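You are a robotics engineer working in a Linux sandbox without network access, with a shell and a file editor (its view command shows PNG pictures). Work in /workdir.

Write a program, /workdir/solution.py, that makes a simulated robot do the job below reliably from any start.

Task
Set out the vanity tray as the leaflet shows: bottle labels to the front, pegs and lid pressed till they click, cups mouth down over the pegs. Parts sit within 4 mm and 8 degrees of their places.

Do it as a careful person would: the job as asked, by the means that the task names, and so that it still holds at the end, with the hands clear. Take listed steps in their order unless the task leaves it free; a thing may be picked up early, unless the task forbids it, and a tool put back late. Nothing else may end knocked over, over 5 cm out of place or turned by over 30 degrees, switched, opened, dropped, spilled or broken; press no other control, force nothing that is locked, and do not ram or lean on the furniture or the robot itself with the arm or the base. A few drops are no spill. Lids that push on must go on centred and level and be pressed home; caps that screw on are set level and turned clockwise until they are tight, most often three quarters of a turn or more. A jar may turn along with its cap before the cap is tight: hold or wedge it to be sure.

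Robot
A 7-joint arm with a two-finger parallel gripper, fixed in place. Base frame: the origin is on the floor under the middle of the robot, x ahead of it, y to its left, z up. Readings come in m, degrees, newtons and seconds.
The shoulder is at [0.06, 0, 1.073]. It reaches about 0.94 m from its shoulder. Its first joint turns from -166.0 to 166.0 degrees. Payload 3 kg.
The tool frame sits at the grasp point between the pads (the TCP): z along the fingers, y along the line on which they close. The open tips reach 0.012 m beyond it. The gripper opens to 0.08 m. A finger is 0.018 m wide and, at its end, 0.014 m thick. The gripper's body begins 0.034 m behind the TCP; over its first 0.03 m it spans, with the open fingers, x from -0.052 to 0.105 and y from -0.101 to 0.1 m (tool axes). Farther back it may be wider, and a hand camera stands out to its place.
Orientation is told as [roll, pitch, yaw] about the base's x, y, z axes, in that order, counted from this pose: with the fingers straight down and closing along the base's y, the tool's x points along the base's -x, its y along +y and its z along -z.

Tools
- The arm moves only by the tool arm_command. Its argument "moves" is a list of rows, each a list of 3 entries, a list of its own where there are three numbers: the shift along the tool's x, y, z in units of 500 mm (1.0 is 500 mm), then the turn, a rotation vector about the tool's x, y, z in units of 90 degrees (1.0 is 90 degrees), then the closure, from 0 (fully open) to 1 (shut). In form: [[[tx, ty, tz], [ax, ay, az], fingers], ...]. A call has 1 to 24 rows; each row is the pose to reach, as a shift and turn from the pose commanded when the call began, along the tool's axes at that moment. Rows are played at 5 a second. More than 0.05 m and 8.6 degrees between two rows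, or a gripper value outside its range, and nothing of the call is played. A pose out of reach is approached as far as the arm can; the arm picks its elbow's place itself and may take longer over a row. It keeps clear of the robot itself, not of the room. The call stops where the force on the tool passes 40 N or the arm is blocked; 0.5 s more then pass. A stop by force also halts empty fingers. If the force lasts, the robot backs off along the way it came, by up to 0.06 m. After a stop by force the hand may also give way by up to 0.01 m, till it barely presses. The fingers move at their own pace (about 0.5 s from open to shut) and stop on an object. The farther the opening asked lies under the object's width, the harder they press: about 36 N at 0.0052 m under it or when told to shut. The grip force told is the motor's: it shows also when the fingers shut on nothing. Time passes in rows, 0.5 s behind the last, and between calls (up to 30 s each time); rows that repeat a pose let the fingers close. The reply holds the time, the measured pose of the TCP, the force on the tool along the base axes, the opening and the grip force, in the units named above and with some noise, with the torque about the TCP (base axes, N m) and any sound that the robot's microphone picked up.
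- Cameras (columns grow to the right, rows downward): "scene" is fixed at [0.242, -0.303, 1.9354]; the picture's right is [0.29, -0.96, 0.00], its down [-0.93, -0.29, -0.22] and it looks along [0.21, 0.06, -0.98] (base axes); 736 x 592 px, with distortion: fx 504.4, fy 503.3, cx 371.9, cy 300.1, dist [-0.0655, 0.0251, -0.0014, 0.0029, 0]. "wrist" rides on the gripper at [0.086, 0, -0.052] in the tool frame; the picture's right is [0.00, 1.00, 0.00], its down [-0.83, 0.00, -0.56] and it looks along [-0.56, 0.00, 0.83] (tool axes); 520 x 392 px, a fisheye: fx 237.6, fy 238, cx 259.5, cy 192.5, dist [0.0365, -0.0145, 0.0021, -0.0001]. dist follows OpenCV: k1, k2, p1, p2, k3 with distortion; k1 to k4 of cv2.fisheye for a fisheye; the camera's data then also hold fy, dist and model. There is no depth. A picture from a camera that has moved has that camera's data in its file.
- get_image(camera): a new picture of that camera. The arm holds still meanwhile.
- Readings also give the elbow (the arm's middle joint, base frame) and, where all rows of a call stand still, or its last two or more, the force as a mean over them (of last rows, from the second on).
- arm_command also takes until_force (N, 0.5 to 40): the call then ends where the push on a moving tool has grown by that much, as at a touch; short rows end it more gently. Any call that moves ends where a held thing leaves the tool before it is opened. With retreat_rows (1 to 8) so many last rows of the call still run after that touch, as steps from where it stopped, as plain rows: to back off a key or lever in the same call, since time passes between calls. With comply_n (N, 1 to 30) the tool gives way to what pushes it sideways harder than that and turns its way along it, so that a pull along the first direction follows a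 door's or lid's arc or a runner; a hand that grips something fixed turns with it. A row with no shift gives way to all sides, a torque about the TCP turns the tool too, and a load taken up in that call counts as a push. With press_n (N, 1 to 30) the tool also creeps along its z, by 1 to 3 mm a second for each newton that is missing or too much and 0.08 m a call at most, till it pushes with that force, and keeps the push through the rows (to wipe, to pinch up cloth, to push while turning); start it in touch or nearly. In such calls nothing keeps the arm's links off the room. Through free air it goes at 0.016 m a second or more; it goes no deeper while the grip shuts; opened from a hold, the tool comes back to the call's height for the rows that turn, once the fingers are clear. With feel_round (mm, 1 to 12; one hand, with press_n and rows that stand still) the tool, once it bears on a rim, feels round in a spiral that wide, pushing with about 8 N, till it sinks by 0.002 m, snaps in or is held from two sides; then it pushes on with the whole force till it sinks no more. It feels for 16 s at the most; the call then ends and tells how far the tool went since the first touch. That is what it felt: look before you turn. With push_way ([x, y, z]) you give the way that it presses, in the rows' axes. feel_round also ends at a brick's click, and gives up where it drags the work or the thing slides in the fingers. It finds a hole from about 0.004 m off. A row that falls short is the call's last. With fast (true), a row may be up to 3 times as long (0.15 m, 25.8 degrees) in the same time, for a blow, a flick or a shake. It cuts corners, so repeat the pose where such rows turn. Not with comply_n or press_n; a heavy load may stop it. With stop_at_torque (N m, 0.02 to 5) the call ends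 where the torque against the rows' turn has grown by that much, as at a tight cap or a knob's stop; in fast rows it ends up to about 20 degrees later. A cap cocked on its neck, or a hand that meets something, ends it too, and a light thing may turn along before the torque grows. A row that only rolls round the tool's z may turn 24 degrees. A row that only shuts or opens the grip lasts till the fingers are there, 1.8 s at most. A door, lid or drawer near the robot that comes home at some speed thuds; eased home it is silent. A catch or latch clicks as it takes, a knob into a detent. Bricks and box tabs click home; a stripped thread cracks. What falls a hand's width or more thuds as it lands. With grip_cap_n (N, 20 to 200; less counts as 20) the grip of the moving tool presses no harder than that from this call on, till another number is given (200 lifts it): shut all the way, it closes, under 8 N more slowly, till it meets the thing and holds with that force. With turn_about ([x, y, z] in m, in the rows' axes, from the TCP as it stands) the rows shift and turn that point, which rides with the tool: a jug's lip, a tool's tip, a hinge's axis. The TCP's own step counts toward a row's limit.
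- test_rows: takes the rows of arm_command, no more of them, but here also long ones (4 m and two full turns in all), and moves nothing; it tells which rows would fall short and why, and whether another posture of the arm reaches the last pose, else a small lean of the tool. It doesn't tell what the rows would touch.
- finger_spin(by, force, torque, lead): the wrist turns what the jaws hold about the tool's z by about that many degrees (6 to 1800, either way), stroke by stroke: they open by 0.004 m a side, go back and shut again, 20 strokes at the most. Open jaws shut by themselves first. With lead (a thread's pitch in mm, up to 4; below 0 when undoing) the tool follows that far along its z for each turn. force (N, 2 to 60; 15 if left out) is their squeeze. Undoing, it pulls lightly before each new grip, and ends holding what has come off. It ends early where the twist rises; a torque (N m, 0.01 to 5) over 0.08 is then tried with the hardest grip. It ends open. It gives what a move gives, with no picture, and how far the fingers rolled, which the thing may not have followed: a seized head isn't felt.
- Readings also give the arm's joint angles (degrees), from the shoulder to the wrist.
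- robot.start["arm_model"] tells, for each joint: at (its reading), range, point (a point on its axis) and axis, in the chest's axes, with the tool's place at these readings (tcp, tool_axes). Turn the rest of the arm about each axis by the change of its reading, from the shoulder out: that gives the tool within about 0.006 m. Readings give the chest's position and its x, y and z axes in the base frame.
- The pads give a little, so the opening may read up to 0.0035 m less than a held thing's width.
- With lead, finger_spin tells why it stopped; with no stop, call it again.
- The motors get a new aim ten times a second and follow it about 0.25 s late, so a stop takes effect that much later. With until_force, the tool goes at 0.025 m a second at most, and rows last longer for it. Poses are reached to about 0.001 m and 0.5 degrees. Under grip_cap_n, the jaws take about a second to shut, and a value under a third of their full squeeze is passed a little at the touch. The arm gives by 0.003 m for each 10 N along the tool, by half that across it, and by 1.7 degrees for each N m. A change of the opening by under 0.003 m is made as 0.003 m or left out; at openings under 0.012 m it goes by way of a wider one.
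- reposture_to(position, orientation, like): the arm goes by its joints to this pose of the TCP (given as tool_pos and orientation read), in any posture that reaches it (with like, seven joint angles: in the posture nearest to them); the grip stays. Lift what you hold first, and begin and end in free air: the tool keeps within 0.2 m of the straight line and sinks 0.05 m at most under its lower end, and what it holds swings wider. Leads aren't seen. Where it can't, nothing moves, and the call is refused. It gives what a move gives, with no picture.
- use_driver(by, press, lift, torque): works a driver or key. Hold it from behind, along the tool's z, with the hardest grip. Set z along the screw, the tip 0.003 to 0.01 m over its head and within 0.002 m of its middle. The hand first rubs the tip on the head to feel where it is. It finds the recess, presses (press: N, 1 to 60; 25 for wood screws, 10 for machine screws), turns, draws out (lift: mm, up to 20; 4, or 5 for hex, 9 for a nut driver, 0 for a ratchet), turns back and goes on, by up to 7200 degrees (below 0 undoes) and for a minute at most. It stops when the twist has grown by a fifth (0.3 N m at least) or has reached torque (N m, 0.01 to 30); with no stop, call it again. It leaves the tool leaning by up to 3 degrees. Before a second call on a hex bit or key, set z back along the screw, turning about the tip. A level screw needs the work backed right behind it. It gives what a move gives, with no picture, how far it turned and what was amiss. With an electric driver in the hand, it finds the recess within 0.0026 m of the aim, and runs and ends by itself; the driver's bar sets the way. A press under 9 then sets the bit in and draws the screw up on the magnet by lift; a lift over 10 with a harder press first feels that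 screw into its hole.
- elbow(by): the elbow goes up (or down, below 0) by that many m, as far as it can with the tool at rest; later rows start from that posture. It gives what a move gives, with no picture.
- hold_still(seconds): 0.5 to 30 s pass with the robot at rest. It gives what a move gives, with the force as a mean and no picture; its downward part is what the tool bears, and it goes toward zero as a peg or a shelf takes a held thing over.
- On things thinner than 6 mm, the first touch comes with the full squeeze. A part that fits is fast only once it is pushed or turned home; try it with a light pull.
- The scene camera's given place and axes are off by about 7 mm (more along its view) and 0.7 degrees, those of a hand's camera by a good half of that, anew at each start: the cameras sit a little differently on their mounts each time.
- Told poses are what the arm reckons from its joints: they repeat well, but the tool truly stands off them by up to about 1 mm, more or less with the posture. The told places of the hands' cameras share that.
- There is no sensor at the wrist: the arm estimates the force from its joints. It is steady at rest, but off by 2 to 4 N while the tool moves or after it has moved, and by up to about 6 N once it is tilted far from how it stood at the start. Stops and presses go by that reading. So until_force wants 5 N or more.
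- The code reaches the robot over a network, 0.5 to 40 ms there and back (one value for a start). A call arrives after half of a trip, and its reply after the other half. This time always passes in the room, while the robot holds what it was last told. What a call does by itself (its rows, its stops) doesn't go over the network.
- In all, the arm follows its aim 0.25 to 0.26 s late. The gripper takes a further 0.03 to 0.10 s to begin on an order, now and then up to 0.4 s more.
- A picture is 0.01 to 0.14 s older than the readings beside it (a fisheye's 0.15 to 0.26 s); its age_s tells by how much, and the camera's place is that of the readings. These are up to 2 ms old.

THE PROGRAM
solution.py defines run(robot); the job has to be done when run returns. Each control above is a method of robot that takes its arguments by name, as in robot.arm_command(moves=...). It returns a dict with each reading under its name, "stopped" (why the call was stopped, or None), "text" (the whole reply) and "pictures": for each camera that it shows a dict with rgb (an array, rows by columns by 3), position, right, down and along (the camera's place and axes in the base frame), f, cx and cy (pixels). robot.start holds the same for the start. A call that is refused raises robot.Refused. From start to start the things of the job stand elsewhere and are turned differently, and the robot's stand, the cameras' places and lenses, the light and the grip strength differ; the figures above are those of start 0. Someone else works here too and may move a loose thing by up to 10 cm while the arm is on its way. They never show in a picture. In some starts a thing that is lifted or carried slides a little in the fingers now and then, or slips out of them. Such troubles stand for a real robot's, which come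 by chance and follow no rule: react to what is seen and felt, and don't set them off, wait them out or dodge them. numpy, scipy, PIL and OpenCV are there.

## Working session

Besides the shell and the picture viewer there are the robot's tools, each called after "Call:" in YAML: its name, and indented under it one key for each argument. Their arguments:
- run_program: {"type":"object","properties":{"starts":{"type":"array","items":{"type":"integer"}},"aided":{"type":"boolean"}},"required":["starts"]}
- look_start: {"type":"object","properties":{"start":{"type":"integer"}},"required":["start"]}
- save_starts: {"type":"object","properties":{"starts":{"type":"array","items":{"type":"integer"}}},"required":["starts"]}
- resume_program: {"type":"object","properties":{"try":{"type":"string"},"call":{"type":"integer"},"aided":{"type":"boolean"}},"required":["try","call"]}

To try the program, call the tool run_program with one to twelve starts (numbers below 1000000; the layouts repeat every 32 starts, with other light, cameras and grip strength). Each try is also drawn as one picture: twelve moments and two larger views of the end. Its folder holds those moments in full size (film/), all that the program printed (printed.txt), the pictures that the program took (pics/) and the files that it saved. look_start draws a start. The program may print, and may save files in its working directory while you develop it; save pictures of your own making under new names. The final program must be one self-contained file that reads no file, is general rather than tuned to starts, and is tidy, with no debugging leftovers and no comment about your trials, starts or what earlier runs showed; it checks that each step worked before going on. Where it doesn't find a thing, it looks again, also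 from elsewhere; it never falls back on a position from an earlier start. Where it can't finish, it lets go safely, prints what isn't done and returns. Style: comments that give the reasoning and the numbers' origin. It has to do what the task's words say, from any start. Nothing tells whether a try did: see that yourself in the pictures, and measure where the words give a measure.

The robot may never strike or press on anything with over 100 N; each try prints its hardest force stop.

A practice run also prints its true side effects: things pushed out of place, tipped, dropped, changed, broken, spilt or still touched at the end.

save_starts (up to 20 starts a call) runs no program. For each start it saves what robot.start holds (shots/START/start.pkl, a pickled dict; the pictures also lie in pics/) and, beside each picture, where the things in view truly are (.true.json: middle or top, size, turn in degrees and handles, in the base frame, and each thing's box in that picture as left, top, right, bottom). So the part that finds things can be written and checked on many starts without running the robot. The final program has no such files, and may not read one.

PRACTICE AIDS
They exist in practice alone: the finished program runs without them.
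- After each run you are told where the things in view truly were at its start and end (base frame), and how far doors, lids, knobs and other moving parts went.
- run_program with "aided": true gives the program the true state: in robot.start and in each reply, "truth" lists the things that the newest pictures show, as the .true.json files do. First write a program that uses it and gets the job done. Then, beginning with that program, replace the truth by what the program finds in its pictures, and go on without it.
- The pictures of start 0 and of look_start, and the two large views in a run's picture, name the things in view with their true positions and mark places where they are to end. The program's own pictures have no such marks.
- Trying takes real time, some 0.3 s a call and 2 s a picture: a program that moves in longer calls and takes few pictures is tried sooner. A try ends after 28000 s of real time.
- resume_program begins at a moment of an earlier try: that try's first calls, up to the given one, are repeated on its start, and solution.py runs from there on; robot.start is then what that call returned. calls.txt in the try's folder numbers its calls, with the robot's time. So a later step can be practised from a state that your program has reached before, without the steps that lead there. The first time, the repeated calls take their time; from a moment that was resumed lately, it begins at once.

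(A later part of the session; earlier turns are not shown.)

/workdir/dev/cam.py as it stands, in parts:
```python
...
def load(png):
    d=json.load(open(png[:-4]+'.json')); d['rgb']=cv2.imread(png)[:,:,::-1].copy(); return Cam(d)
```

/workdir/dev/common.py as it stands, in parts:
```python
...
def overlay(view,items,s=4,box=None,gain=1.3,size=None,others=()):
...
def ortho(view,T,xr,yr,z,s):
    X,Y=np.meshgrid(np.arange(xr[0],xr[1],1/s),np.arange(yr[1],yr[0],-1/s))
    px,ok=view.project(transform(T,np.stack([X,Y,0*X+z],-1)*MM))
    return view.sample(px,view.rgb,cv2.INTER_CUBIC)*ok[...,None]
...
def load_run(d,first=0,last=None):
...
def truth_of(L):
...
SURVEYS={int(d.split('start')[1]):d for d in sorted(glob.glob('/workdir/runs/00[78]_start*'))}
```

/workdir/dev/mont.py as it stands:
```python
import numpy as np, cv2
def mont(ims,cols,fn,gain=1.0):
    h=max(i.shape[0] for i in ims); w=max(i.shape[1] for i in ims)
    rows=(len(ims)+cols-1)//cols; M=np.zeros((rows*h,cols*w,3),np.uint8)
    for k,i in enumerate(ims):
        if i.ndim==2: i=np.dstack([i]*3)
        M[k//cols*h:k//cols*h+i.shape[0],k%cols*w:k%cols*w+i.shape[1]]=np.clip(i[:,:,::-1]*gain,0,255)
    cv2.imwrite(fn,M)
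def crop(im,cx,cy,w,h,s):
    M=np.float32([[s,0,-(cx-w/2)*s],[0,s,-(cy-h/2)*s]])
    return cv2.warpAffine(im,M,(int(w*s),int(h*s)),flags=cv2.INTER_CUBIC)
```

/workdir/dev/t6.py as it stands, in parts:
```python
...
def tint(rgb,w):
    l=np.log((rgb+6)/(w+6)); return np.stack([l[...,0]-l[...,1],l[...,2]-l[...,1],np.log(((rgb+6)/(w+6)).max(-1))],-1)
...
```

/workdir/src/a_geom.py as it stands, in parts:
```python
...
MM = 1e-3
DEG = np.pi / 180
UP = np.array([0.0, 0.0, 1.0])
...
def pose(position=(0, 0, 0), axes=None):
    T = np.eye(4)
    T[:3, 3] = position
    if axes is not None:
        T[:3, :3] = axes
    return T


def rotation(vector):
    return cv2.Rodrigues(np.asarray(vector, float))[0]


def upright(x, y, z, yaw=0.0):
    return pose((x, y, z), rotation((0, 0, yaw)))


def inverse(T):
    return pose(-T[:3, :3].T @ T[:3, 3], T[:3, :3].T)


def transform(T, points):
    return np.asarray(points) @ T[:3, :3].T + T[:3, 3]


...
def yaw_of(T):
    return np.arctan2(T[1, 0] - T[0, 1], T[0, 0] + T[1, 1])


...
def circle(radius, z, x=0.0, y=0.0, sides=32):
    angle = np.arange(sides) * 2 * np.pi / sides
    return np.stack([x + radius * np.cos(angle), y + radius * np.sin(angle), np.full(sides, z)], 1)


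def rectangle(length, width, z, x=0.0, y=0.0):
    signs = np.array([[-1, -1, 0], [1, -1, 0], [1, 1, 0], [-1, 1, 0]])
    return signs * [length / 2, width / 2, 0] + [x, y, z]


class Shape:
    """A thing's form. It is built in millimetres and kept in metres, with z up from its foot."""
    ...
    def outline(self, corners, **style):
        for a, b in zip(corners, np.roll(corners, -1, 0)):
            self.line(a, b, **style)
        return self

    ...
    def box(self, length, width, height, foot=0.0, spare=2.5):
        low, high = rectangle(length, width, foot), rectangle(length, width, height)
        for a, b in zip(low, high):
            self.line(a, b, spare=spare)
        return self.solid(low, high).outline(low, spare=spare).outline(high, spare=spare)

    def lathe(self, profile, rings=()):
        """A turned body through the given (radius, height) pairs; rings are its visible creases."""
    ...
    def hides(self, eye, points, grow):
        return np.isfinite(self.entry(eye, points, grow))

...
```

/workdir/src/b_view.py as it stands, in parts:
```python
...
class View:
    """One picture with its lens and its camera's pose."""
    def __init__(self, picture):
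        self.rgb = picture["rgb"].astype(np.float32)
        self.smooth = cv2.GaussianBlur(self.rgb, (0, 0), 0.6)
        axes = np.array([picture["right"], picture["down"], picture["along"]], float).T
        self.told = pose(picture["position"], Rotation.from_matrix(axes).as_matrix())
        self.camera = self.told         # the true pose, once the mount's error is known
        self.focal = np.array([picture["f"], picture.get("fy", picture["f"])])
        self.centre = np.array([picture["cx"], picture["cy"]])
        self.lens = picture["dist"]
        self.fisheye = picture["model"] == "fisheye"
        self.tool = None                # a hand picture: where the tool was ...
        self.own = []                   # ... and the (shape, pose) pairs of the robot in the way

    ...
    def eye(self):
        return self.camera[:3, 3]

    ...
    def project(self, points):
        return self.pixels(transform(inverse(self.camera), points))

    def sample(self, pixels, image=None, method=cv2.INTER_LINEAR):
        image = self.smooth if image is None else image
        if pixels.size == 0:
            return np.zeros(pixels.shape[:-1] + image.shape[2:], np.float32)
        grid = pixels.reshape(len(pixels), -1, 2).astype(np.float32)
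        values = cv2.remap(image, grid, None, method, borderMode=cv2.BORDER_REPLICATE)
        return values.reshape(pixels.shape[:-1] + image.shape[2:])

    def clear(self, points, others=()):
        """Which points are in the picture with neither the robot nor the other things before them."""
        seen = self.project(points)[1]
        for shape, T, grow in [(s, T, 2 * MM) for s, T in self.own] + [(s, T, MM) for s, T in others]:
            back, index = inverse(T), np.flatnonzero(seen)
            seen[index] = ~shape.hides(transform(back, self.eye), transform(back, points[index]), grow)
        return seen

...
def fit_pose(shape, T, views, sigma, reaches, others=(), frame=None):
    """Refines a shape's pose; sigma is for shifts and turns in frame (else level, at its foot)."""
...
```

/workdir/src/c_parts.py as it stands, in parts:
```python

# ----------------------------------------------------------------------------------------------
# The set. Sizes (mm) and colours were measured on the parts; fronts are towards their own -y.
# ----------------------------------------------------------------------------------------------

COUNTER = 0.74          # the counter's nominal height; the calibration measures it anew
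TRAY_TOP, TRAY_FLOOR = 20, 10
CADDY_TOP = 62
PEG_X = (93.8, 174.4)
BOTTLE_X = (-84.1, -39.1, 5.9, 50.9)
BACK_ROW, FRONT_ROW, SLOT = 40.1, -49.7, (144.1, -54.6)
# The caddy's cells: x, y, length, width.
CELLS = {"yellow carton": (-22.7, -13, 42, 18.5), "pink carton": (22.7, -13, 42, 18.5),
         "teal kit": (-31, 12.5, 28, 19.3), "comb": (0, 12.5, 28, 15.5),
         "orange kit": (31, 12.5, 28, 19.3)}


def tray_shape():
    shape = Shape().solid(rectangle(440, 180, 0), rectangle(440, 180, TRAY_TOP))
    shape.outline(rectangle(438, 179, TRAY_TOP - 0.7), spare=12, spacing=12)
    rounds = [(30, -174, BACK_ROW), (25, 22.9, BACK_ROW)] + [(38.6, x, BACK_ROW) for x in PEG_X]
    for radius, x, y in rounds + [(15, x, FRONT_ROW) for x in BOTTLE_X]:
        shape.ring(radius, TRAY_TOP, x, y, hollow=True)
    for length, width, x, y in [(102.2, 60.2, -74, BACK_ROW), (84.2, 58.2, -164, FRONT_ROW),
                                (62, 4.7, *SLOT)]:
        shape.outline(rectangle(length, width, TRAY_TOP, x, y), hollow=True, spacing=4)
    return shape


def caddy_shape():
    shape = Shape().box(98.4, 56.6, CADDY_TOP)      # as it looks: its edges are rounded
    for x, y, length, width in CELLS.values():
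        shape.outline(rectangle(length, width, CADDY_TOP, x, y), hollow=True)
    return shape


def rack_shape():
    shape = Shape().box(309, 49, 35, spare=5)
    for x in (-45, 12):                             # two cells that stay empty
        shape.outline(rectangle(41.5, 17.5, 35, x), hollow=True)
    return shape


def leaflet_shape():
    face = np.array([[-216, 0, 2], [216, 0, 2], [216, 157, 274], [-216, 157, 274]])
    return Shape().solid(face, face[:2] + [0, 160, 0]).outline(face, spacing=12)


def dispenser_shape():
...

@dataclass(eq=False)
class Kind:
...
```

View /workdir/tmp/a.png

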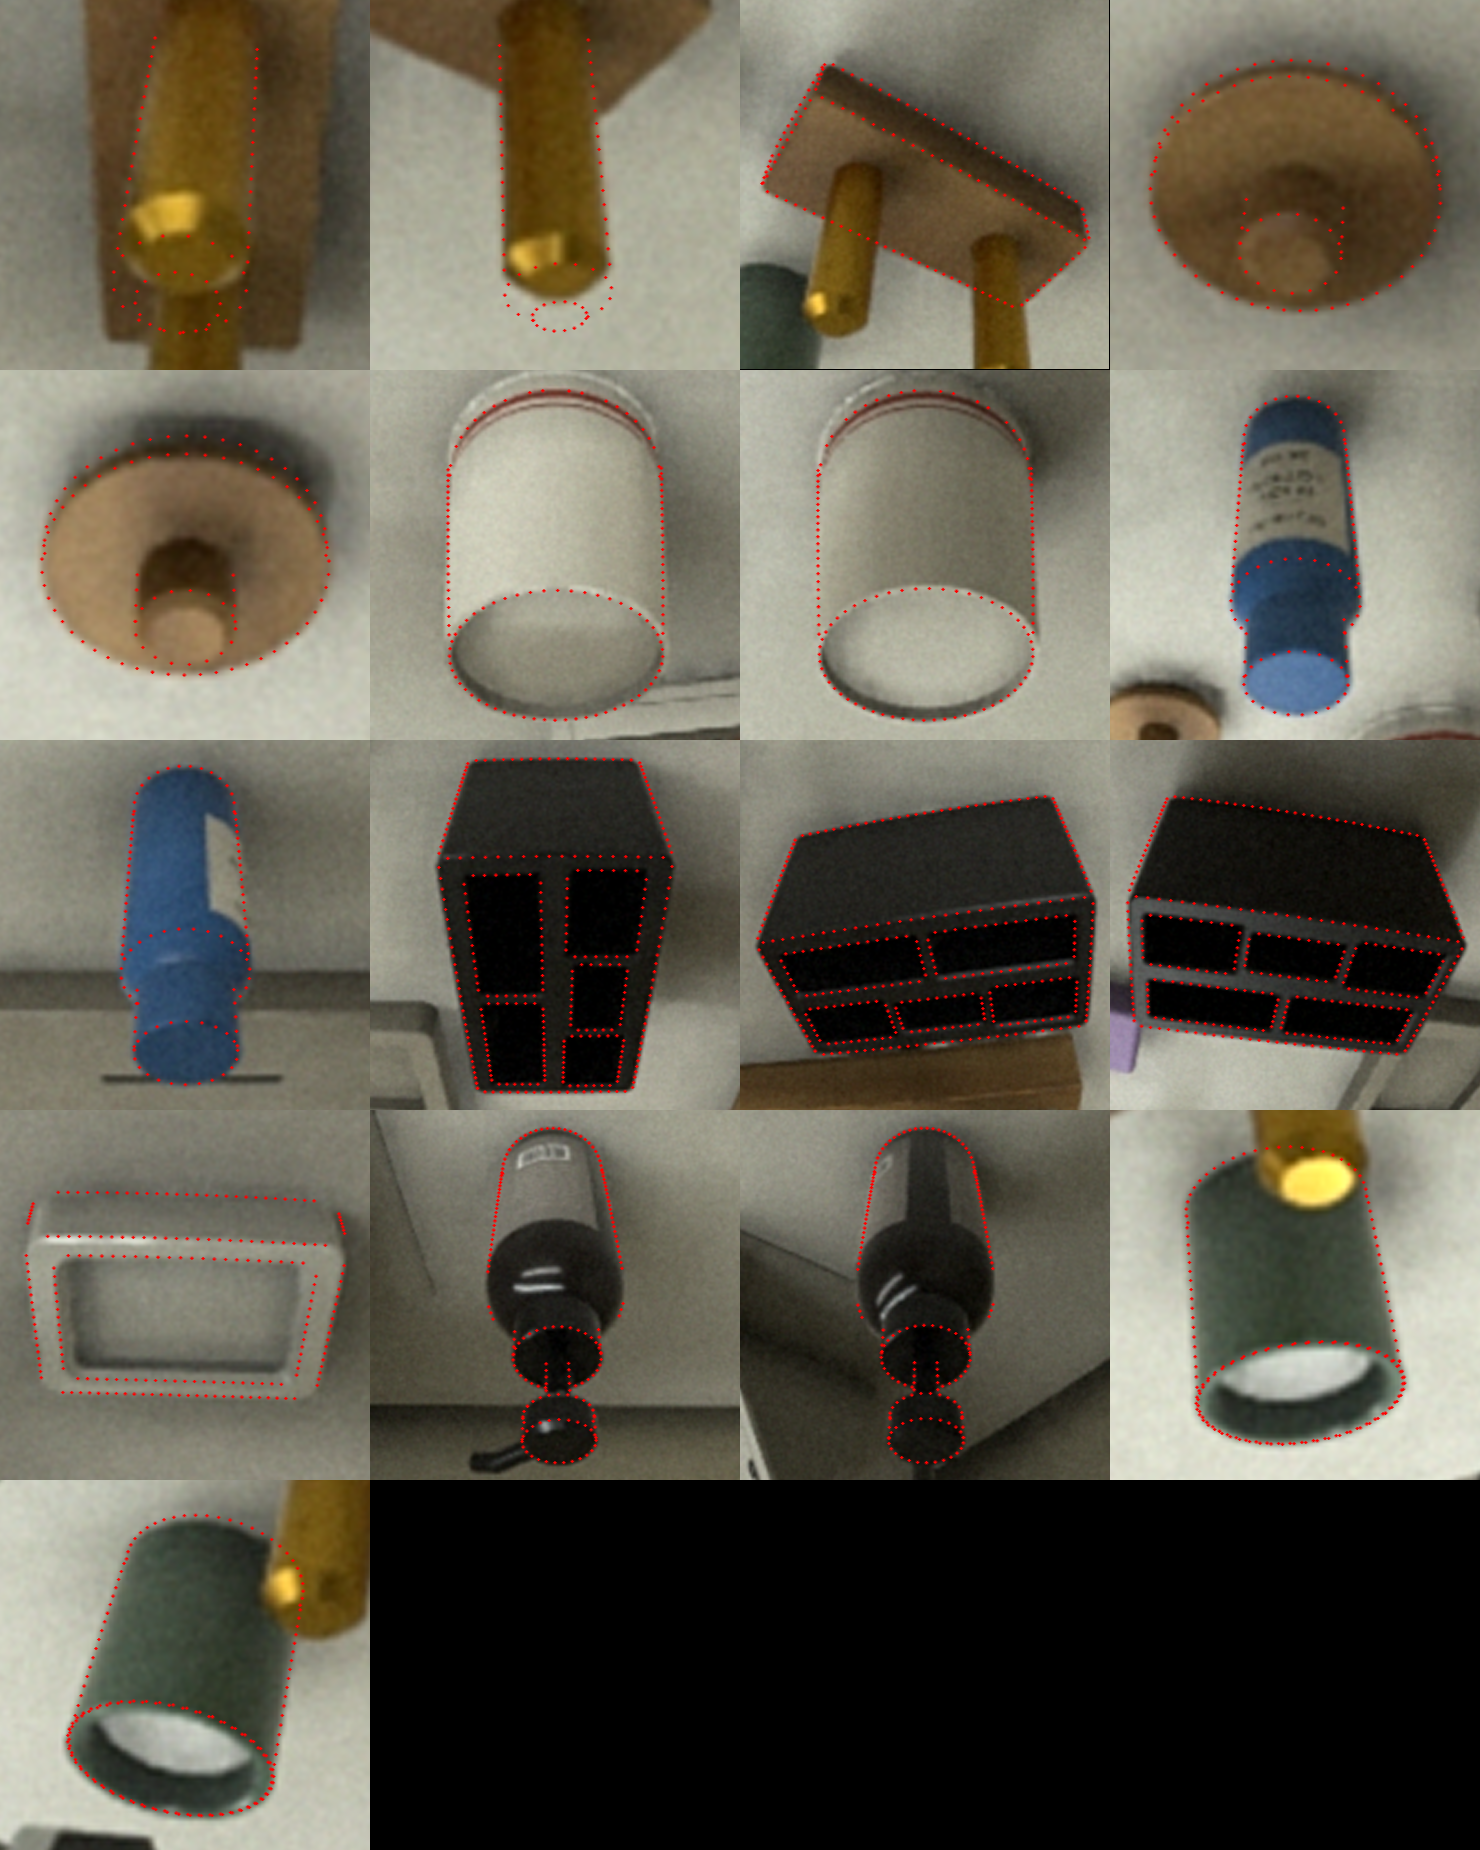

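```bash
cd /workdir; python3 - <<'E'
import re
s=open('src/b_view.py').read()
s=s.replace('''        self.tool = None                # a hand picture''','''        # The brightest fifth of any picture of the work is the white counter.
        some = self.smooth[::4, ::4].reshape(-1, 3)
        self.white = np.median(some[some.sum(1) >= np.percentile(some.sum(1), 80)], 0)
        self.tool = None                # a hand picture''')
s=s.replace('''    def clear(self, points, others=()):''','''    def tint(self, rgb):
        """log(R/G), log(B/G) and log(brightness), all against the counter: free of cast and light."""
        level = np.log((np.maximum(rgb, 0) + 6) / (self.white + 6))     # 6 damps the grain in the dark
        return np.stack([level[..., 0] - level[..., 1], level[..., 2] - level[..., 1], level.max(-1)], -1)

    def clear(self, points, others=()):''')
open('src/b_view.py','w').write(s)

s=open('src/c_parts.py').read()
s=s[:s.index('@dataclass(eq=False)')]
s+='''def turned(profile, rings):
    return Shape().lathe(profile, rings)


@dataclass(eq=False)
class Kind:
    """What all parts of one sort share."""
    shape: Shape
    period: float           # the turn (degrees) after which it looks the same; 0 if it is round
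    core: list              # inner points (mm) at which its colour shows from any side
    holds: list = field(default_factory=list)


def along_x(z, *places):
    return [(x, 0, z) for x in places]


def round_z(radius, z):
    return circle(radius, z, sides=4).tolist()


TRAY = Kind(tray_shape(), 360, [])
LEAFLET = Kind(leaflet_shape(), 360, [])
RACK = Kind(rack_shape(), 360, along_x(34, -148, -74, -16, 148))
BLOCK = Kind(Shape().box(99.5, 39.5, 20), 180, along_x(20, -42, 0, 42))
PEG = Kind(turned([(4.5, 0), (4.5, 6), (8, 6), (8, 58), (5.5, 61)], [(8, 58)]), 0, along_x(50, 0))
CUP = Kind(turned([(36, 0), (36, 4), (35, 4), (25.7, 85)], [(25.7, 85), (34, 12)]), 0, round_z(14, 84))
JAR = Kind(turned([(23.6, 0), (23.6, 55)], [(23.6, 0), (23.6, 55)]), 0, round_z(22, 54))
LID = Kind(turned([(20.5, 0), (20.5, 6), (23.8, 6), (23.8, 10.8), (8, 10.8), (8, 24.5)],
                  [(23.8, 10.8), (23.8, 6), (8, 24.5)]), 0, round_z(15, 10))
CADDY = Kind(caddy_shape(), 360, along_x(CADDY_TOP, -35, -12, 12, 35))
CARTON = Kind(Shape().box(39.8, 16, 100), 180, along_x(100, -12, 0, 12))
KIT = Kind(Shape().box(26, 17, 190), 180, along_x(190, -6, 6))
COMB = Kind(Shape().box(26, 13, 150), 180, along_x(110, -6, 6))
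DISPENSER = Kind(dispenser_shape(), 360, round_z(8, 152) + round_z(5, 188))
DISH = Kind(Shape().box(82, 56, 22, spare=6).outline(rectangle(66, 41, 21), spare=4), 180,
            along_x(22, -37, -15, 15, 37))
SOAP = Kind(Shape().box(54, 34, 20, spare=5), 180, along_x(20, -16, 0, 16))
BOTTLE = Kind(turned([(13.7, 0), (13.7, 62.5), (10, 66), (10, 83.3)],
                     [(13.7, 0.5), (13.7, 62.5), (10, 83.3)]), 0, round_z(3, 82))
SIGN = Kind(Shape().box(60, 3, 80), 180, along_x(74, -18, 0, 18))

WHITE, BLACK, WOOD, BRASS = (0, 0, 0.05), (0.03, -0.02, -2.1), (0.3, -0.4, -0.5), (0.3, -1.0, -0.5)


@dataclass(eq=False)
class Thing:
    name: str
    kind: Kind
    colour: tuple = None    # as View.tint gives it
    pose: np.ndarray = None


def make_things():
    return [Thing(*row) for row in [
        ("rack", RACK, WOOD), ("peg block", BLOCK, WOOD), ("caddy", CADDY, BLACK),
        ("dispenser", DISPENSER, BLACK), ("jar", JAR, (-0.2, -0.08, -0.8)), ("lid", LID, (0.25, -0.3, -0.3)),
        ("yellow carton", CARTON, (0.09, -1.0, -0.1)), ("pink carton", CARTON, (0.29, 0.05, -0.1)),
        ("teal kit", KIT, (-0.8, 0.1, -0.28)), ("orange kit", KIT, (0.45, -0.76, -0.05)),
        ("soap", SOAP, (0.15, 0.31, -0.08)), ("shampoo", BOTTLE, (0.39, -0.59, 0)),
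        ("shower gel", BOTTLE, (-0.42, -0.37, -0.3)), ("body lotion", BOTTLE, (-0.36, 0.38, -0.12)),
        ("left cup", CUP, WHITE), ("right cup", CUP, WHITE), ("dish", DISH, WHITE),
        ("conditioner", BOTTLE, WHITE)]]
'''
open('src/c_parts.py','w').write(s)

open('src/d_find.py','w').write('''

# ----------------------------------------------------------------------------------------------
# Finding things
# ----------------------------------------------------------------------------------------------

def likeness(tints, colour):
    """From 0 to 1. Shade and gloss change brightness a lot, and strong colours more than pale ones."""
    spread = 0.09 + 0.22 * np.hypot(*colour[:2])
    return np.exp(-0.5 * (((tints - np.float32(colour)) / np.float32([spread, spread, 0.55])) ** 2).sum(-1))


def colour_match(thing, T, views, others=()):
    """How well the pictures show the thing's colour, were it at T."""
    core = transform(T, np.reshape(thing.kind.core, (-1, 3)) * MM)
    match = [likeness(view.tint(view.sample(view.project(core[view.clear(core, others)])[0])), thing.colour)
             for view in views] if len(core) else [[1.0]]
    match = np.concatenate(match)
    return match.mean() if len(match) else 0.0


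class Search:
    """Seeks upright things on a patch of the counter.

    The pictures are laid on level planes. On the plane at the height of a thing's top, that top
    shows in its true form and in the same place in all of them, while everything else blurs."""

    def __init__(self, views, frame, size, cell, others=()):
        self.views, self.frame, self.cell, self.others = views, frame, cell, list(others)
        x, y = (np.arange(-side / 2, side / 2, cell) for side in size)
        self.grid = np.stack(np.meshgrid(x, y, 0.0), -1)[:, :, 0].astype(np.float32)
        self.planes = {}

    def plane(self, height):
        """At this height (mm): the edges, as doubled directions, and the tints."""
        if height not in self.planes:
            points = transform(self.frame, self.grid + height * MM * UP)
            total = np.full(points.shape[:2], 0.3, np.float32)
            edges, tints = np.zeros(total.shape, np.complex64), np.zeros(points.shape, np.float32)
            for view in self.views:
                sparse = points[1::3, 1::3]
                clear = view.clear(sparse.reshape(-1, 3), self.others).reshape(sparse.shape[:2])
                if not clear.any():
                    continue
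                distance = np.linalg.norm(sparse - view.eye, axis=2)
                # A picture counts by the pixels that it spends on the place.
                weight = clear * (view.eye[2] - sparse[..., 2]).clip(0) / distance ** 3
                weight = cv2.resize(weight.astype(np.float32), points.shape[1::-1])
                blur = 0.35 * self.cell * view.focal[0] / max(distance[clear].min(), 0.1)
                image = cv2.GaussianBlur(view.rgb, (0, 0), max(blur, 0.6))
                laid = view.sample(view.project(points)[0], image)
                slope = (cv2.Sobel(laid, -1, 1, 0) + 1j * cv2.Sobel(laid, -1, 0, 1)) / 8
                doubled = (slope ** 2).mean(2)
                edges += weight * doubled / (np.abs(doubled) + 5.0)     # 5: the grain's level
                tints += weight[..., None] * view.tint(laid)
                total += weight
            self.planes[height] = edges / total, tints / total[..., None]
        return self.planes[height]

    def candidates(self, thing, count, foot=0):
        """The likeliest poses of the thing, with its foot so high (mm), best first."""
        kind, shape = thing.kind, thing.kind.shape
        crown = np.flatnonzero(~shape.hides(0.4 * UP, shape.points, -0.4 * MM)
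                               & (np.abs(shape.tangents[:, 2]) < 0.1))
        crown = crown[::len(crown) // 90 + 1]
        points, tangents = shape.points[crown], shape.tangents[crown]
        core = np.reshape(kind.core, (-1, 3)) * MM
        size = np.linalg.norm(points[:, :2], axis=1).max()
        yaws = np.arange(0, kind.period * DEG, 1.5 * self.cell / size) if kind.period else [0.0]
        pad = int(size / self.cell) + 3
        rows, columns = self.grid.shape[:2]

        def padded(image):
            return np.pad(cv2.GaussianBlur(image.astype(np.float32), (0, 0), 0.7), pad)

        def window(image, point):
            column, row = np.rint(point[:2] / self.cell).astype(int) + pad
            return image[row:row + rows, column:column + columns]

        def levels(samples):
            return [3 * round((z / MM + foot) / 3) for z in samples[:, 2]]

        edge_levels, core_levels = levels(points), levels(core)
        edges = {z: (padded(self.plane(z)[0].real), padded(self.plane(z)[0].imag))
                 for z in set(edge_levels)}
        colours = {z: padded(likeness(self.plane(z)[1], thing.colour) ** 0.5) for z in set(core_levels)}
        best, best_yaw = np.full((rows, columns), -1.0, np.float32), np.zeros((rows, columns))
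        for yaw in yaws:
            turn = rotation(yaw * UP)
            score = np.zeros((rows, columns), np.float32)
            for point, (x, y, _), z in zip(points @ turn.T, tangents @ turn.T, edge_levels):
                for image, factor in zip(edges[z], (y * y - x * x, -2 * x * y)):
                    cv2.scaleAdd(window(image, point), factor / len(points), score, score)
            if len(core):
                score *= sum(window(colours[z], point)
                             for point, z in zip(core @ turn.T, core_levels)) / len(core)
            best_yaw[score > best] = yaw
            best = np.maximum(best, score)
        peaks = np.argwhere((best == cv2.dilate(best, np.ones((7, 7), np.uint8))) & (best > 0.01))
        peaks = sorted(map(tuple, peaks), key=lambda at: -best[at])[:count]
        self.scores = [best[at] for at in peaks]
        return [self.frame @ upright(*self.grid[at][:2], foot * MM, best_yaw[at]) for at in peaks]
''')
E
cat > dev/t7.py <<'E'
exec(open('/workdir/dev/common.py').read())
TN={'caddy':'amenity caddy','dispenser':'hand wash dispenser','yellow carton':'shower cap carton','pink carton':'cotton bud carton','teal kit':'teal dental kit','orange kit':'orange dental kit','soap':'lavender soap','shampoo':'shampoo miniature','shower gel':'shower gel miniature','body lotion':'body lotion miniature','left cup':'rinse cup','right cup':'rinse cup','dish':'china soap dish','conditioner':'conditioner miniature','jar':'cotton pad jar'}
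for n in map(int,sys.argv[1:]):
    L,V=load_run(SURVEYS[n]); tr=truth_of(L); t0=time.time()
    S=Search(V,L['tray']@pose((0,0.02,0)),(1.3,0.7),2.5*MM)
    for th in make_things():
        t1=time.time()
        out=[]
        C=S.candidates(th,4,foot=5 if th.kind is KIT else 0)
        for T,sc in zip(C,S.scores):
            vs=[v for v in V if v.project(T[None,:3,3])[1][0]]; vs=sorted(vs,key=lambda v:np.linalg.norm(v.eye-T[:3,3]))[:6]
            if not vs: continue
            T,f=fit_pose(th.kind.shape,T,vs,[4*MM,4*MM,0,0,0,8*DEG*bool(th.kind.period)],(3,2,1.5))
            err=min([np.linalg.norm(T[:2,3]-t['centre'][:2]) for t in tr if t['name']==TN.get(th.name)],default=np.nan)
            out.append('%5.0f s%.2f e%.2f c%.2f'%(err*1000,sc,f.support,colour_match(th,T,vs)))
        print(n,th.name.ljust(13),' |'.join(out),'%.1fs'%(time.time()-t1))
E
python3 dev/t7.py 7
```

```text
7 rack            nan s0.52 e0.75 c0.72 |  nan s0.36 e0.30 c0.76 |  nan s0.36 e0.36 c0.63 |  nan s0.24 e0.46 c0.45 2.1s
7 peg block       nan s0.50 e0.89 c0.71 |  nan s0.26 e0.29 c0.59 |  nan s0.25 e0.28 c0.59 |  nan s0.25 e0.37 c0.62 0.7s
7 caddy             1 s0.53 e0.87 c0.48 |   26 s0.30 e0.43 c0.45 |   25 s0.28 e0.47 c0.48 |   32 s0.15 e0.42 c0.42 1.0s
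7 dispenser         4 s0.41 e0.70 c0.64 |  253 s0.14 e0.11 c0.07 |  221 s0.13 e0.13 c0.12 |  902 s0.12 e0.09 c0.47 2.0s
7 jar             nan s0.61 e0.80 c0.71 |  nan s0.15 e0.25 c0.21 |  nan s0.14 e0.28 c0.18 |  nan s0.13 e0.43 c0.22 0.5s
7 lid             nan s0.65 e0.84 c0.88 |  nan s0.31 e0.33 c0.37 |  nan s0.26 e0.38 c0.68 |  nan s0.21 e0.48 c0.13 1.8s
7 yellow carton     1 s0.41 e0.68 c0.67 |   39 s0.08 e0.37 c0.30 |   62 s0.08 e0.49 c0.12 |   72 s0.08 e0.33 c0.19 0.5s
7 pink carton       1 s0.57 e0.77 c0.96 |  619 s0.19 e0.49 c0.16 |  700 s0.18 e0.46 c0.16 |  736 s0.18 e0.47 c0.15 0.1s
7 teal kit          1 s0.72 e0.69 c0.90 |   87 s0.10 e0.09 c0.35 |   25 s0.08 e0.42 c0.01 |   66 s0.08 e0.10 c0.33 0.6s
7 orange kit        1 s0.61 e0.65 c0.84 |   25 s0.23 e0.38 c0.37 |   38 s0.20 e0.28 c0.31 |   58 s0.19 e0.22 c0.27 0.1s
7 soap              1 s0.67 e0.63 c0.99 |  185 s0.19 e0.45 c0.11 |  206 s0.14 e0.50 c0.11 |  159 s0.13 e0.61 c0.10 0.2s
7 shampoo           1 s0.53 e0.84 c0.80 |  624 s0.12 e0.25 c0.49 |  621 s0.10 e0.20 c0.34 |  655 s0.07 e0.27 c0.23 1.0s
7 shower gel        1 s0.49 e0.80 c0.82 |  363 s0.12 e0.39 c0.03 |  327 s0.06 e0.29 c0.03 |  300 s0.06 e0.32 c0.03 0.1s
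7 body lotion       1 s0.49 e0.81 c0.96 |   81 s0.06 e0.72 c0.03 |  130 s0.06 e0.32 c0.03 |  469 s0.05 e0.39 c0.03 0.1s
7 left cup          1 s0.48 e0.71 c0.97 |    0 s0.47 e0.80 c0.99 |  124 s0.29 e0.14 c0.78 |  574 s0.28 e0.31 c0.91 0.1s
7 right cup         1 s0.48 e0.71 c0.97 |    0 s0.47 e0.80 c0.99 |  124 s0.29 e0.14 c0.78 |  574 s0.28 e0.31 c0.91 0.1s
7 dish              1 s0.80 e0.77 c0.95 |  153 s0.42 e0.46 c0.37 |  279 s0.39 e0.35 c0.48 |  455 s0.32 e0.27 c0.89 0.2s
7 conditioner       1 s0.35 e0.72 c0.96 |  545 s0.22 e0.39 c0.83 |  155 s0.20 e0.32 c0.59 |  370 s0.20 e0.41 c0.95 0.1s
```

```bash
cd /workdir; cat > dev/t7.py <<'E'
exec(open('/workdir/dev/common.py').read())
TN={'caddy':'amenity caddy','dispenser':'hand wash dispenser','yellow carton':'shower cap carton','pink carton':'cotton bud carton','teal kit':'teal dental kit','orange kit':'orange dental kit','soap':'lavender soap','shampoo':'shampoo miniature','shower gel':'shower gel miniature','body lotion':'body lotion miniature','left cup':'rinse cup','right cup':'rinse cup','dish':'china soap dish','conditioner':'conditioner miniature','jar':'cotton pad jar'}
R={}
for n in map(int,sys.argv[2:]):
    L,V=load_run(SURVEYS[n]); tr=truth_of(L); t0=time.time()
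    S=Search(V,L['tray']@pose((0,0.02,0)),(1.3,0.7),2.5*MM)
    for th in make_things()+[Thing('leaflet',LEAFLET)]:
        out=[]
        C=S.candidates(th,4,foot=5 if th.kind is KIT else 0)
        for T,sc in zip(C,S.scores):
            vs=[v for v in V if v.project(T[None,:3,3])[1][0]]; vs=sorted(vs,key=lambda v:np.linalg.norm(v.eye-T[:3,3]))[:6]
            if not vs: continue
            if th.kind is LEAFLET: vs=V; T,f=fit_pose(th.kind.shape,T,vs,[20*MM,8*MM,0,0,0,3*DEG],(8,5,3,2))
            else: T,f=fit_pose(th.kind.shape,T,vs,[4*MM,4*MM,0,0,0,8*DEG*bool(th.kind.period)],(3,2,1.5))
            err=min([np.linalg.norm(T[:2,3]-t['centre'][:2]) for t in tr if t['name']==TN.get(th.name)],default=np.nan)
            core=transform(T,np.reshape(th.kind.core,(-1,3))*MM)
            tint=np.median(np.vstack([v.tint(v.sample(v.project(core[v.clear(core)])[0])) for v in vs]),0) if len(core) else 0
            out.append((err*1000,sc,f.support,colour_match(th,T,vs),T,tint))
        R[n,th.name]=out
pickle.dump(R,open(sys.argv[1],'wb'))
E
(OMP_NUM_THREADS=1 python3 dev/t7.py tmp/d1.pkl 0 1 2 3 4 5 & OMP_NUM_THREADS=1 python3 dev/t7.py tmp/d2.pkl 6 7 8 9 10 11; wait) 2>&1 | tail; cat > dev/t8.py <<'E'
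exec(open('/workdir/dev/common.py').read())
R={**pickle.load(open('tmp/d1.pkl','rb')),**pickle.load(open('tmp/d2.pkl','rb'))}
for name in dict.fromkeys(k[1] for k in R):
    A=[R[n,name] for n in range(12)]
    k=2 if 'cup' in name else 1
    top=np.array([a[k-1][:4] for a in A]); riv=np.array([max([b[2]*b[3] for b in a[k:] if np.linalg.norm(b[4][:2,3]-a[0][4][:2,3])>.01],default=0) for a in A])
    print(name.ljust(13),'maxerr %.0f'%top[:,0].max(),'min s,e,c',top[:,1:].min(0).round(2),'min e*c %.2f'%(top[:,2]*top[:,3]).min(),'rival %.2f'%riv.max(),'ratio %.2f'%(riv/(top[:,2]*top[:,3])).max(),'tint',np.median([a[0][5] for a in A],0).round(2),np.std([a[0][5] for a in A],0).round(2))
for n in range(12):
    tray=pickle.load(open(SURVEYS[n]+'/log.pkl','rb'))['tray']
    print(n,*['%s %s %.0f|'%(k,(1000*(inverse(tray)@R[n,k][0][4])[:2,3]).round(),yaw_of(inverse(tray)@R[n,k][0][4])/DEG) for k in ('leaflet','rack','peg block','lid','jar')],round(R[n,'leaflet'][0][2],2))
E
python3 dev/t8.py
```

```text
rack          maxerr nan min s,e,c [0.45 0.66 0.62] min e*c 0.42 rival 0.30 ratio 0.58 tint [ 0.23 -0.38 -0.34] [0.01 0.02 0.03]
peg block     maxerr nan min s,e,c [0.44 0.75 0.53] min e*c 0.42 rival 0.32 ratio 0.71 tint [ 0.21 -0.28 -0.35] [0.02 0.03 0.05]
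caddy         maxerr 2 min s,e,c [0.42 0.7  0.27] min e*c 0.22 rival 0.23 ratio 0.60 tint [ 0.01 -0.   -1.41] [0.01 0.01 0.08]
dispenser     maxerr 4 min s,e,c [0.31 0.49 0.41] min e*c 0.22 rival 0.10 ratio 0.29 tint [ 0.04 -0.08 -1.83] [0.01 0.02 0.1 ]
jar           maxerr nan min s,e,c [0.44 0.46 0.36] min e*c 0.22 rival 0.10 ratio 0.30 tint [-0.08 -0.04 -0.48] [0.02 0.01 0.08]
lid           maxerr nan min s,e,c [0.56 0.66 0.82] min e*c 0.54 rival 0.29 ratio 0.52 tint [ 0.2  -0.25 -0.26] [0.01 0.01 0.04]
yellow carton maxerr 2 min s,e,c [0.41 0.68 0.67] min e*c 0.45 rival 0.41 ratio 0.51 tint [ 0.09 -0.98 -0.1 ] [0.01 0.05 0.06]
pink carton   maxerr 2 min s,e,c [0.5  0.67 0.65] min e*c 0.50 rival 0.21 ratio 0.28 tint [ 0.29  0.05 -0.08] [0.02 0.05 0.06]
teal kit      maxerr 3 min s,e,c [0.63 0.56 0.79] min e*c 0.47 rival 0.11 ratio 0.19 tint [-0.87  0.13 -0.25] [0.05 0.01 0.06]
orange kit    maxerr 2 min s,e,c [0.56 0.56 0.83] min e*c 0.49 rival 0.23 ratio 0.42 tint [ 0.46 -0.7  -0.04] [0.02 0.03 0.04]
soap          maxerr 3 min s,e,c [0.67 0.51 0.93] min e*c 0.50 rival 0.06 ratio 0.12 tint [ 0.15  0.32 -0.06] [0.01 0.01 0.04]
shampoo       maxerr 2 min s,e,c [0.47 0.74 0.75] min e*c 0.59 rival 0.20 ratio 0.30 tint [ 0.38 -0.55  0.01] [0.03 0.07 0.03]
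shower gel    maxerr 2 min s,e,c [0.44 0.76 0.82] min e*c 0.66 rival 0.02 ratio 0.03 tint [-0.4  -0.33 -0.22] [0.04 0.05 0.09]
body lotion   maxerr 2 min s,e,c [0.43 0.69 0.89] min e*c 0.64 rival 0.10 ratio 0.13 tint [-0.35  0.38 -0.1 ] [0.03 0.02 0.08]
left cup      maxerr 2 min s,e,c [0.42 0.54 0.7 ] min e*c 0.46 rival 0.28 ratio 0.47 tint [-0.    0.    0.07] [0.01 0.   0.04]
right cup     maxerr 2 min s,e,c [0.42 0.54 0.7 ] min e*c 0.46 rival 0.28 ratio 0.47 tint [-0.    0.    0.07] [0.01 0.   0.04]
dish          maxerr 2 min s,e,c [0.48 0.54 0.68] min e*c 0.37 rival 0.37 ratio 0.63 tint [-0.01  0.    0.03] [0.   0.01 0.06]
conditioner   maxerr 488 min s,e,c [0.29 0.29 0.4 ] min e*c 0.13 rival 0.64 ratio 4.10 tint [ 0.   -0.02  0.04] [0.01 0.02 0.18]
leaflet       maxerr nan min s,e,c [0.52 0.2  1.  ] min e*c 0.20 rival 0.45 ratio 1.90 tint 0.0 0.0
0 leaflet [ 412. -272.] 0| rack [-409.  -60.] 90| peg block [416. -37.] 87| lid [ 275. -201.] 0| jar [504. -63.] 0| 0.4
1 leaflet [-268. -274.] 0| rack [-426.  -56.] 93| peg block [420. -41.] 96| lid [ 332. -207.] 0| jar [ 442. -216.] 0| 0.38
2 leaflet [  -3. -274.] 0| rack [-409.  -60.] 90| peg block [415. -46.] 78| lid [ 325. -184.] 0| jar [ 214. -149.] 0| 0.4
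3 leaflet [ -3. 118.] 180| rack [-409.  -60.] 90| peg block [433. -95.] 85| lid [ 335. -165.] 0| jar [  22. -152.] 0| 0.2
4 leaflet [ 339. -273.] 0| rack [-458.  -30.] 102| peg block [ 428. -182.] 96| lid [ 227. -189.] 0| jar [407. -62.] 0| 0.44
5 leaflet [ 304. -274.] -0| rack [-458.   33.] 87| peg block [478. -42.] 67| lid [ 266. -196.] 0| jar [394.  87.] 0| 0.41
6 leaflet [  31. -273.] 0| rack [-409.  -60.] 90| peg block [439. -23.] 120| lid [ 246. -165.] 0| jar [ 147. -189.] 0| 0.39
7 leaflet [ 334. -274.] 0| rack [-400.  -68.] 89| peg block [440. -79.] 81| lid [ 369. -193.] 0| jar [ 103. -186.] 0| 0.4
8 leaflet [  21. -273.] 0| rack [-409.  -59.] 90| peg block [449. -87.] 103| lid [ 239. -174.] 0| jar [401. 119.] 0| 0.3
9 leaflet [-104. -274.] -0| rack [-448.  -86.] 90| peg block [ 464. -128.] 54| lid [ 361. -215.] 0| jar [ 196. -222.] 0| 0.34
10 leaflet [-104.  -89.] 180| rack [-391.  -67.] 91| peg block [ 414. -141.] 99| lid [ 278. -230.] 0| jar [ 206. -218.] 0| 0.28
11 leaflet [ 307. -273.] 0| rack [-436.  -82.] 81| peg block [470. -24.] 71| lid [ 172. -187.] 0| jar [  82. -180.] 0| 0.38
```

```bash
cd /workdir; cat > dev/t9.py <<'E'
exec(open('/workdir/dev/common.py').read())
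ims=[]
for n in range(12):
    L,V=load_run(SURVEYS[n]); tray=L['tray']
    im=sum(ortho(v,tray,(-300,700),(-50,450),0,0.5) for v in [V[7]])
    s=pickle.load(open(f'shots/{n}/start.pkl','rb')); v=View(s['pictures']['scene'])
    im=ortho(v,tray,(-700,700),(-350,550),0,0.36)
    ims.append(im.clip(0,255).astype(np.uint8))
mont(ims,3,'tmp/a.png',1.2)
E
python3 dev/t9.py
```

```text
(no output)
```

View /workdir/tmp/a.png

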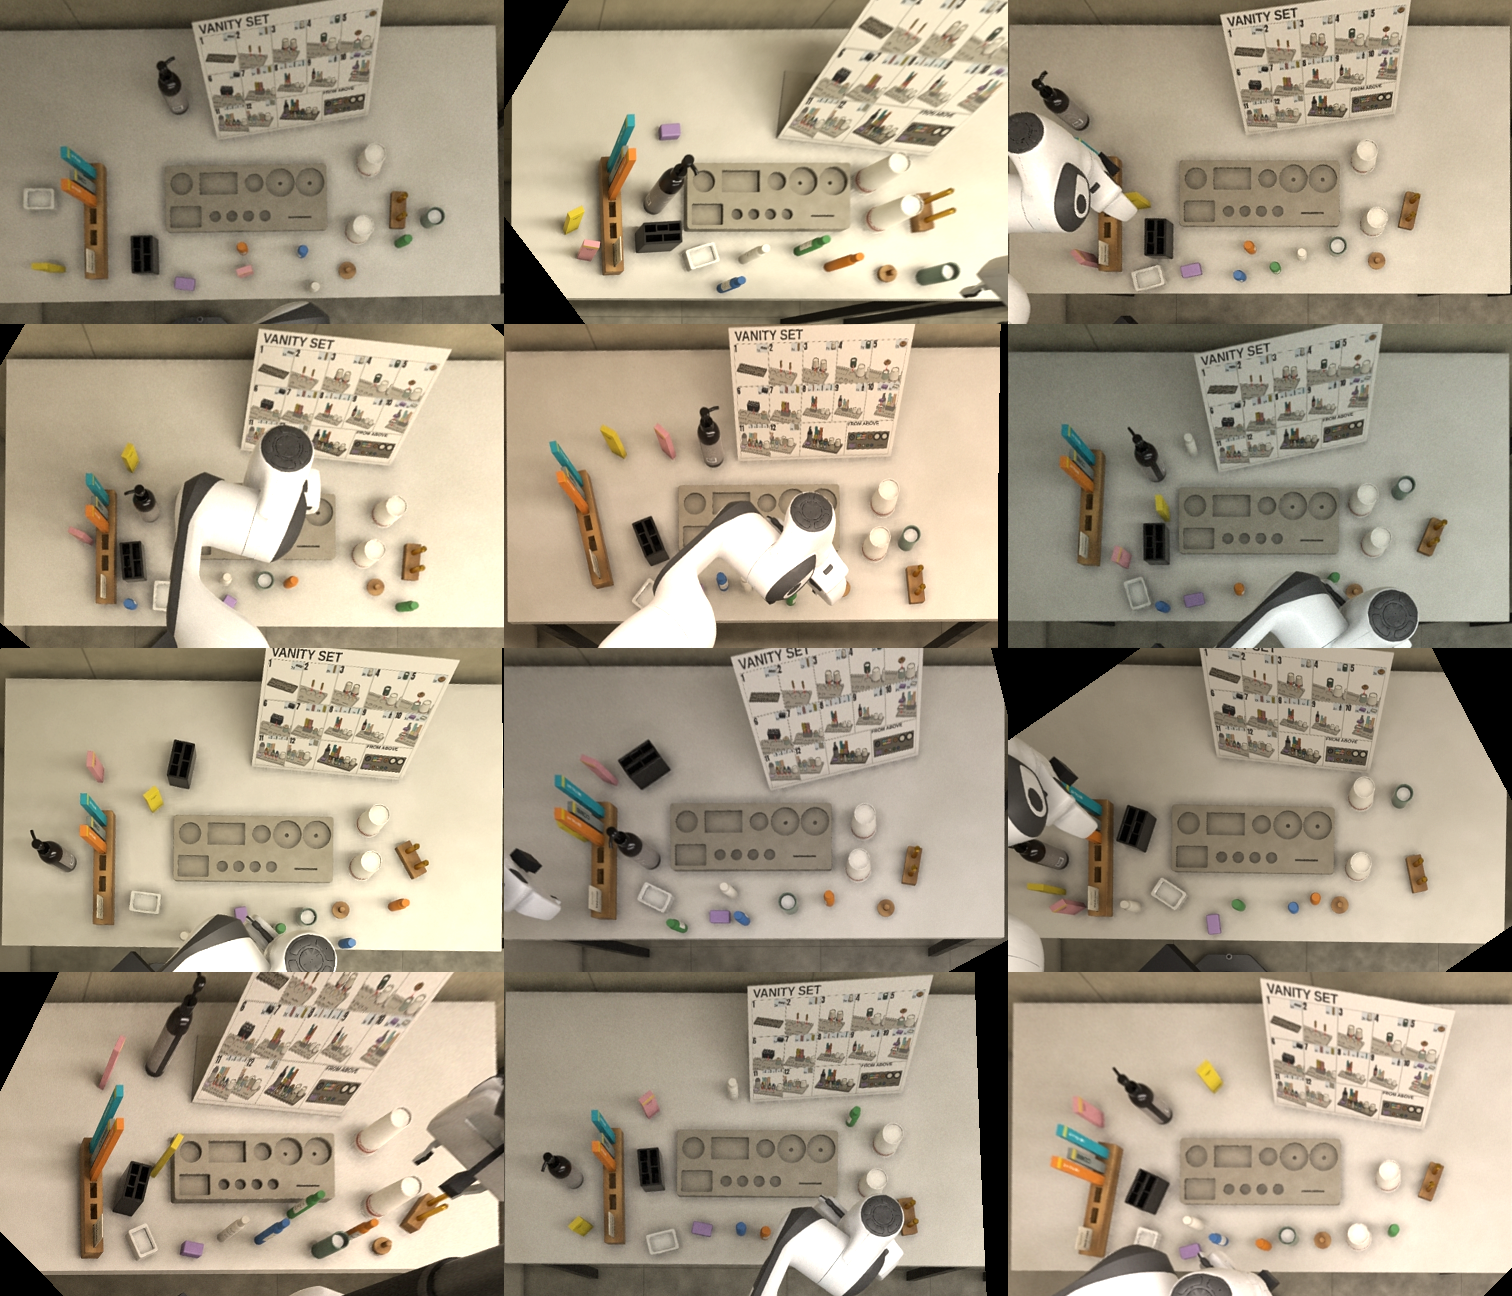

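```bash
cd /workdir; python3 - <<'E'
s=open('src/d_find.py').read()
s=s.replace('''    def candidates(self, thing, count, foot=0):
        """The likeliest poses of the thing, with its foot so high (mm), best first."""''','''    def candidates(self, thing, count, foot=0, turn=None):
        """The likeliest poses of the thing, best first: foot so high (mm), turned by up to turn."""''')
s=s.replace('''        yaws = np.arange(0, kind.period * DEG, 1.5 * self.cell / size) if kind.period else [0.0]
''','''        turn = turn or kind.period * DEG / 2
        yaws = np.arange(-turn, turn, 1.5 * self.cell / size) if turn else [0.0]
''')
s=s.replace('''            turn = rotation(yaw * UP)
''','''            axes = rotation(yaw * UP).T
''').replace('points @ turn.T, tangents @ turn.T','points @ axes, tangents @ axes').replace('core @ turn.T','core @ axes')
open('src/d_find.py','w').write(s)
E
cat > dev/t9.py <<'E'
exec(open('/workdir/dev/common.py').read())
ims=[]
th=Thing('l',LEAFLET)
for n in range(12):
    L,V=load_run(SURVEYS[n]); tray=L['tray']
    S=Search(V,tray@pose((0.1,0.25,0)),(1.0,0.5),5*MM)
    out=[]
    for T in S.candidates(th,4,turn=30*DEG):
        T,f=fit_pose(th.kind.shape,T,V,[30*MM,8*MM,0,0,0,3*DEG],(14,10,7,5,3,2)); out.append((f.support,T))
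    print(n,*['%.2f %s %.0f|'%(s,(1000*(inverse(tray)@T)[:2,3]).round(),yaw_of(inverse(tray)@T)/DEG) for s,T in out])
    T=max(out,key=lambda a:a[0])[1]
    if n in(0,3,7):
        for i in (1,7,12): ims.append(overlay(V[i],[(th.kind.shape,T)],size=400))
mont(ims,3,'tmp/a.png',1)
E
python3 dev/t9.py
```

```text
0 0.18 [-72.  98.] 1| 0.20 [-32.  99.] 1| 0.17 [-14.  96.] -2| 0.59 [137. 199.] 10|
1 0.29 [44. 98.] 0| 0.24 [-135.   97.] 0| 0.66 [-201.  473.] -0| 0.26 [36. 16.] -1|
2 0.28 [ -5. 101.] -0| 0.27 [-26. 101.] -0| 0.59 [176. 200.] 9| 0.60 [176. 200.] 9|
3 0.26 [  8. 119.] -0| 0.19 [-134.  115.] 2| 0.50 [175. 198.] -5| 0.37 [177. 205.] -3|
4 0.25 [68. 98.] -0| 0.26 [129.  97.] -0| 0.26 [ -1. 100.] -0| 0.26 [118.  98.] -0|
5 0.23 [ 91. 101.] -0| 0.22 [ 69. 101.] 0| 0.19 [ 22. 100.] 0| 0.20 [-10. 100.] -0|
6 0.29 [-20. 100.] -0| 0.30 [-73. 100.] -0| 0.25 [-159.  102.] -1| 0.57 [211. 226.] -2|
7 0.22 [13. 97.] 0| 0.65 [262. 182.] 14| 0.40 [228. 175.] 14| 0.41 [203. 169.] 13|
8 0.23 [  8. 100.] -0| 0.25 [60. 99.] 0| 0.27 [89. 99.] 1| 0.20 [-88.  98.] 0|
9 0.22 [-1. 99.] 0| 0.22 [42. 99.] -0| 0.39 [ 57. 177.] -3| 0.17 [-149.   99.] -0|
10 0.27 [55. 98.] 0| 0.28 [ 8. 98.] 0| 0.59 [-179.  474.] 0| 0.45 [196. 199.] 7|
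11 0.22 [ -7. 100.] -0| 0.22 [-74. 100.] -0| 0.19 [-111.  101.] -0| 0.16 [-162.  101.] -0|
```

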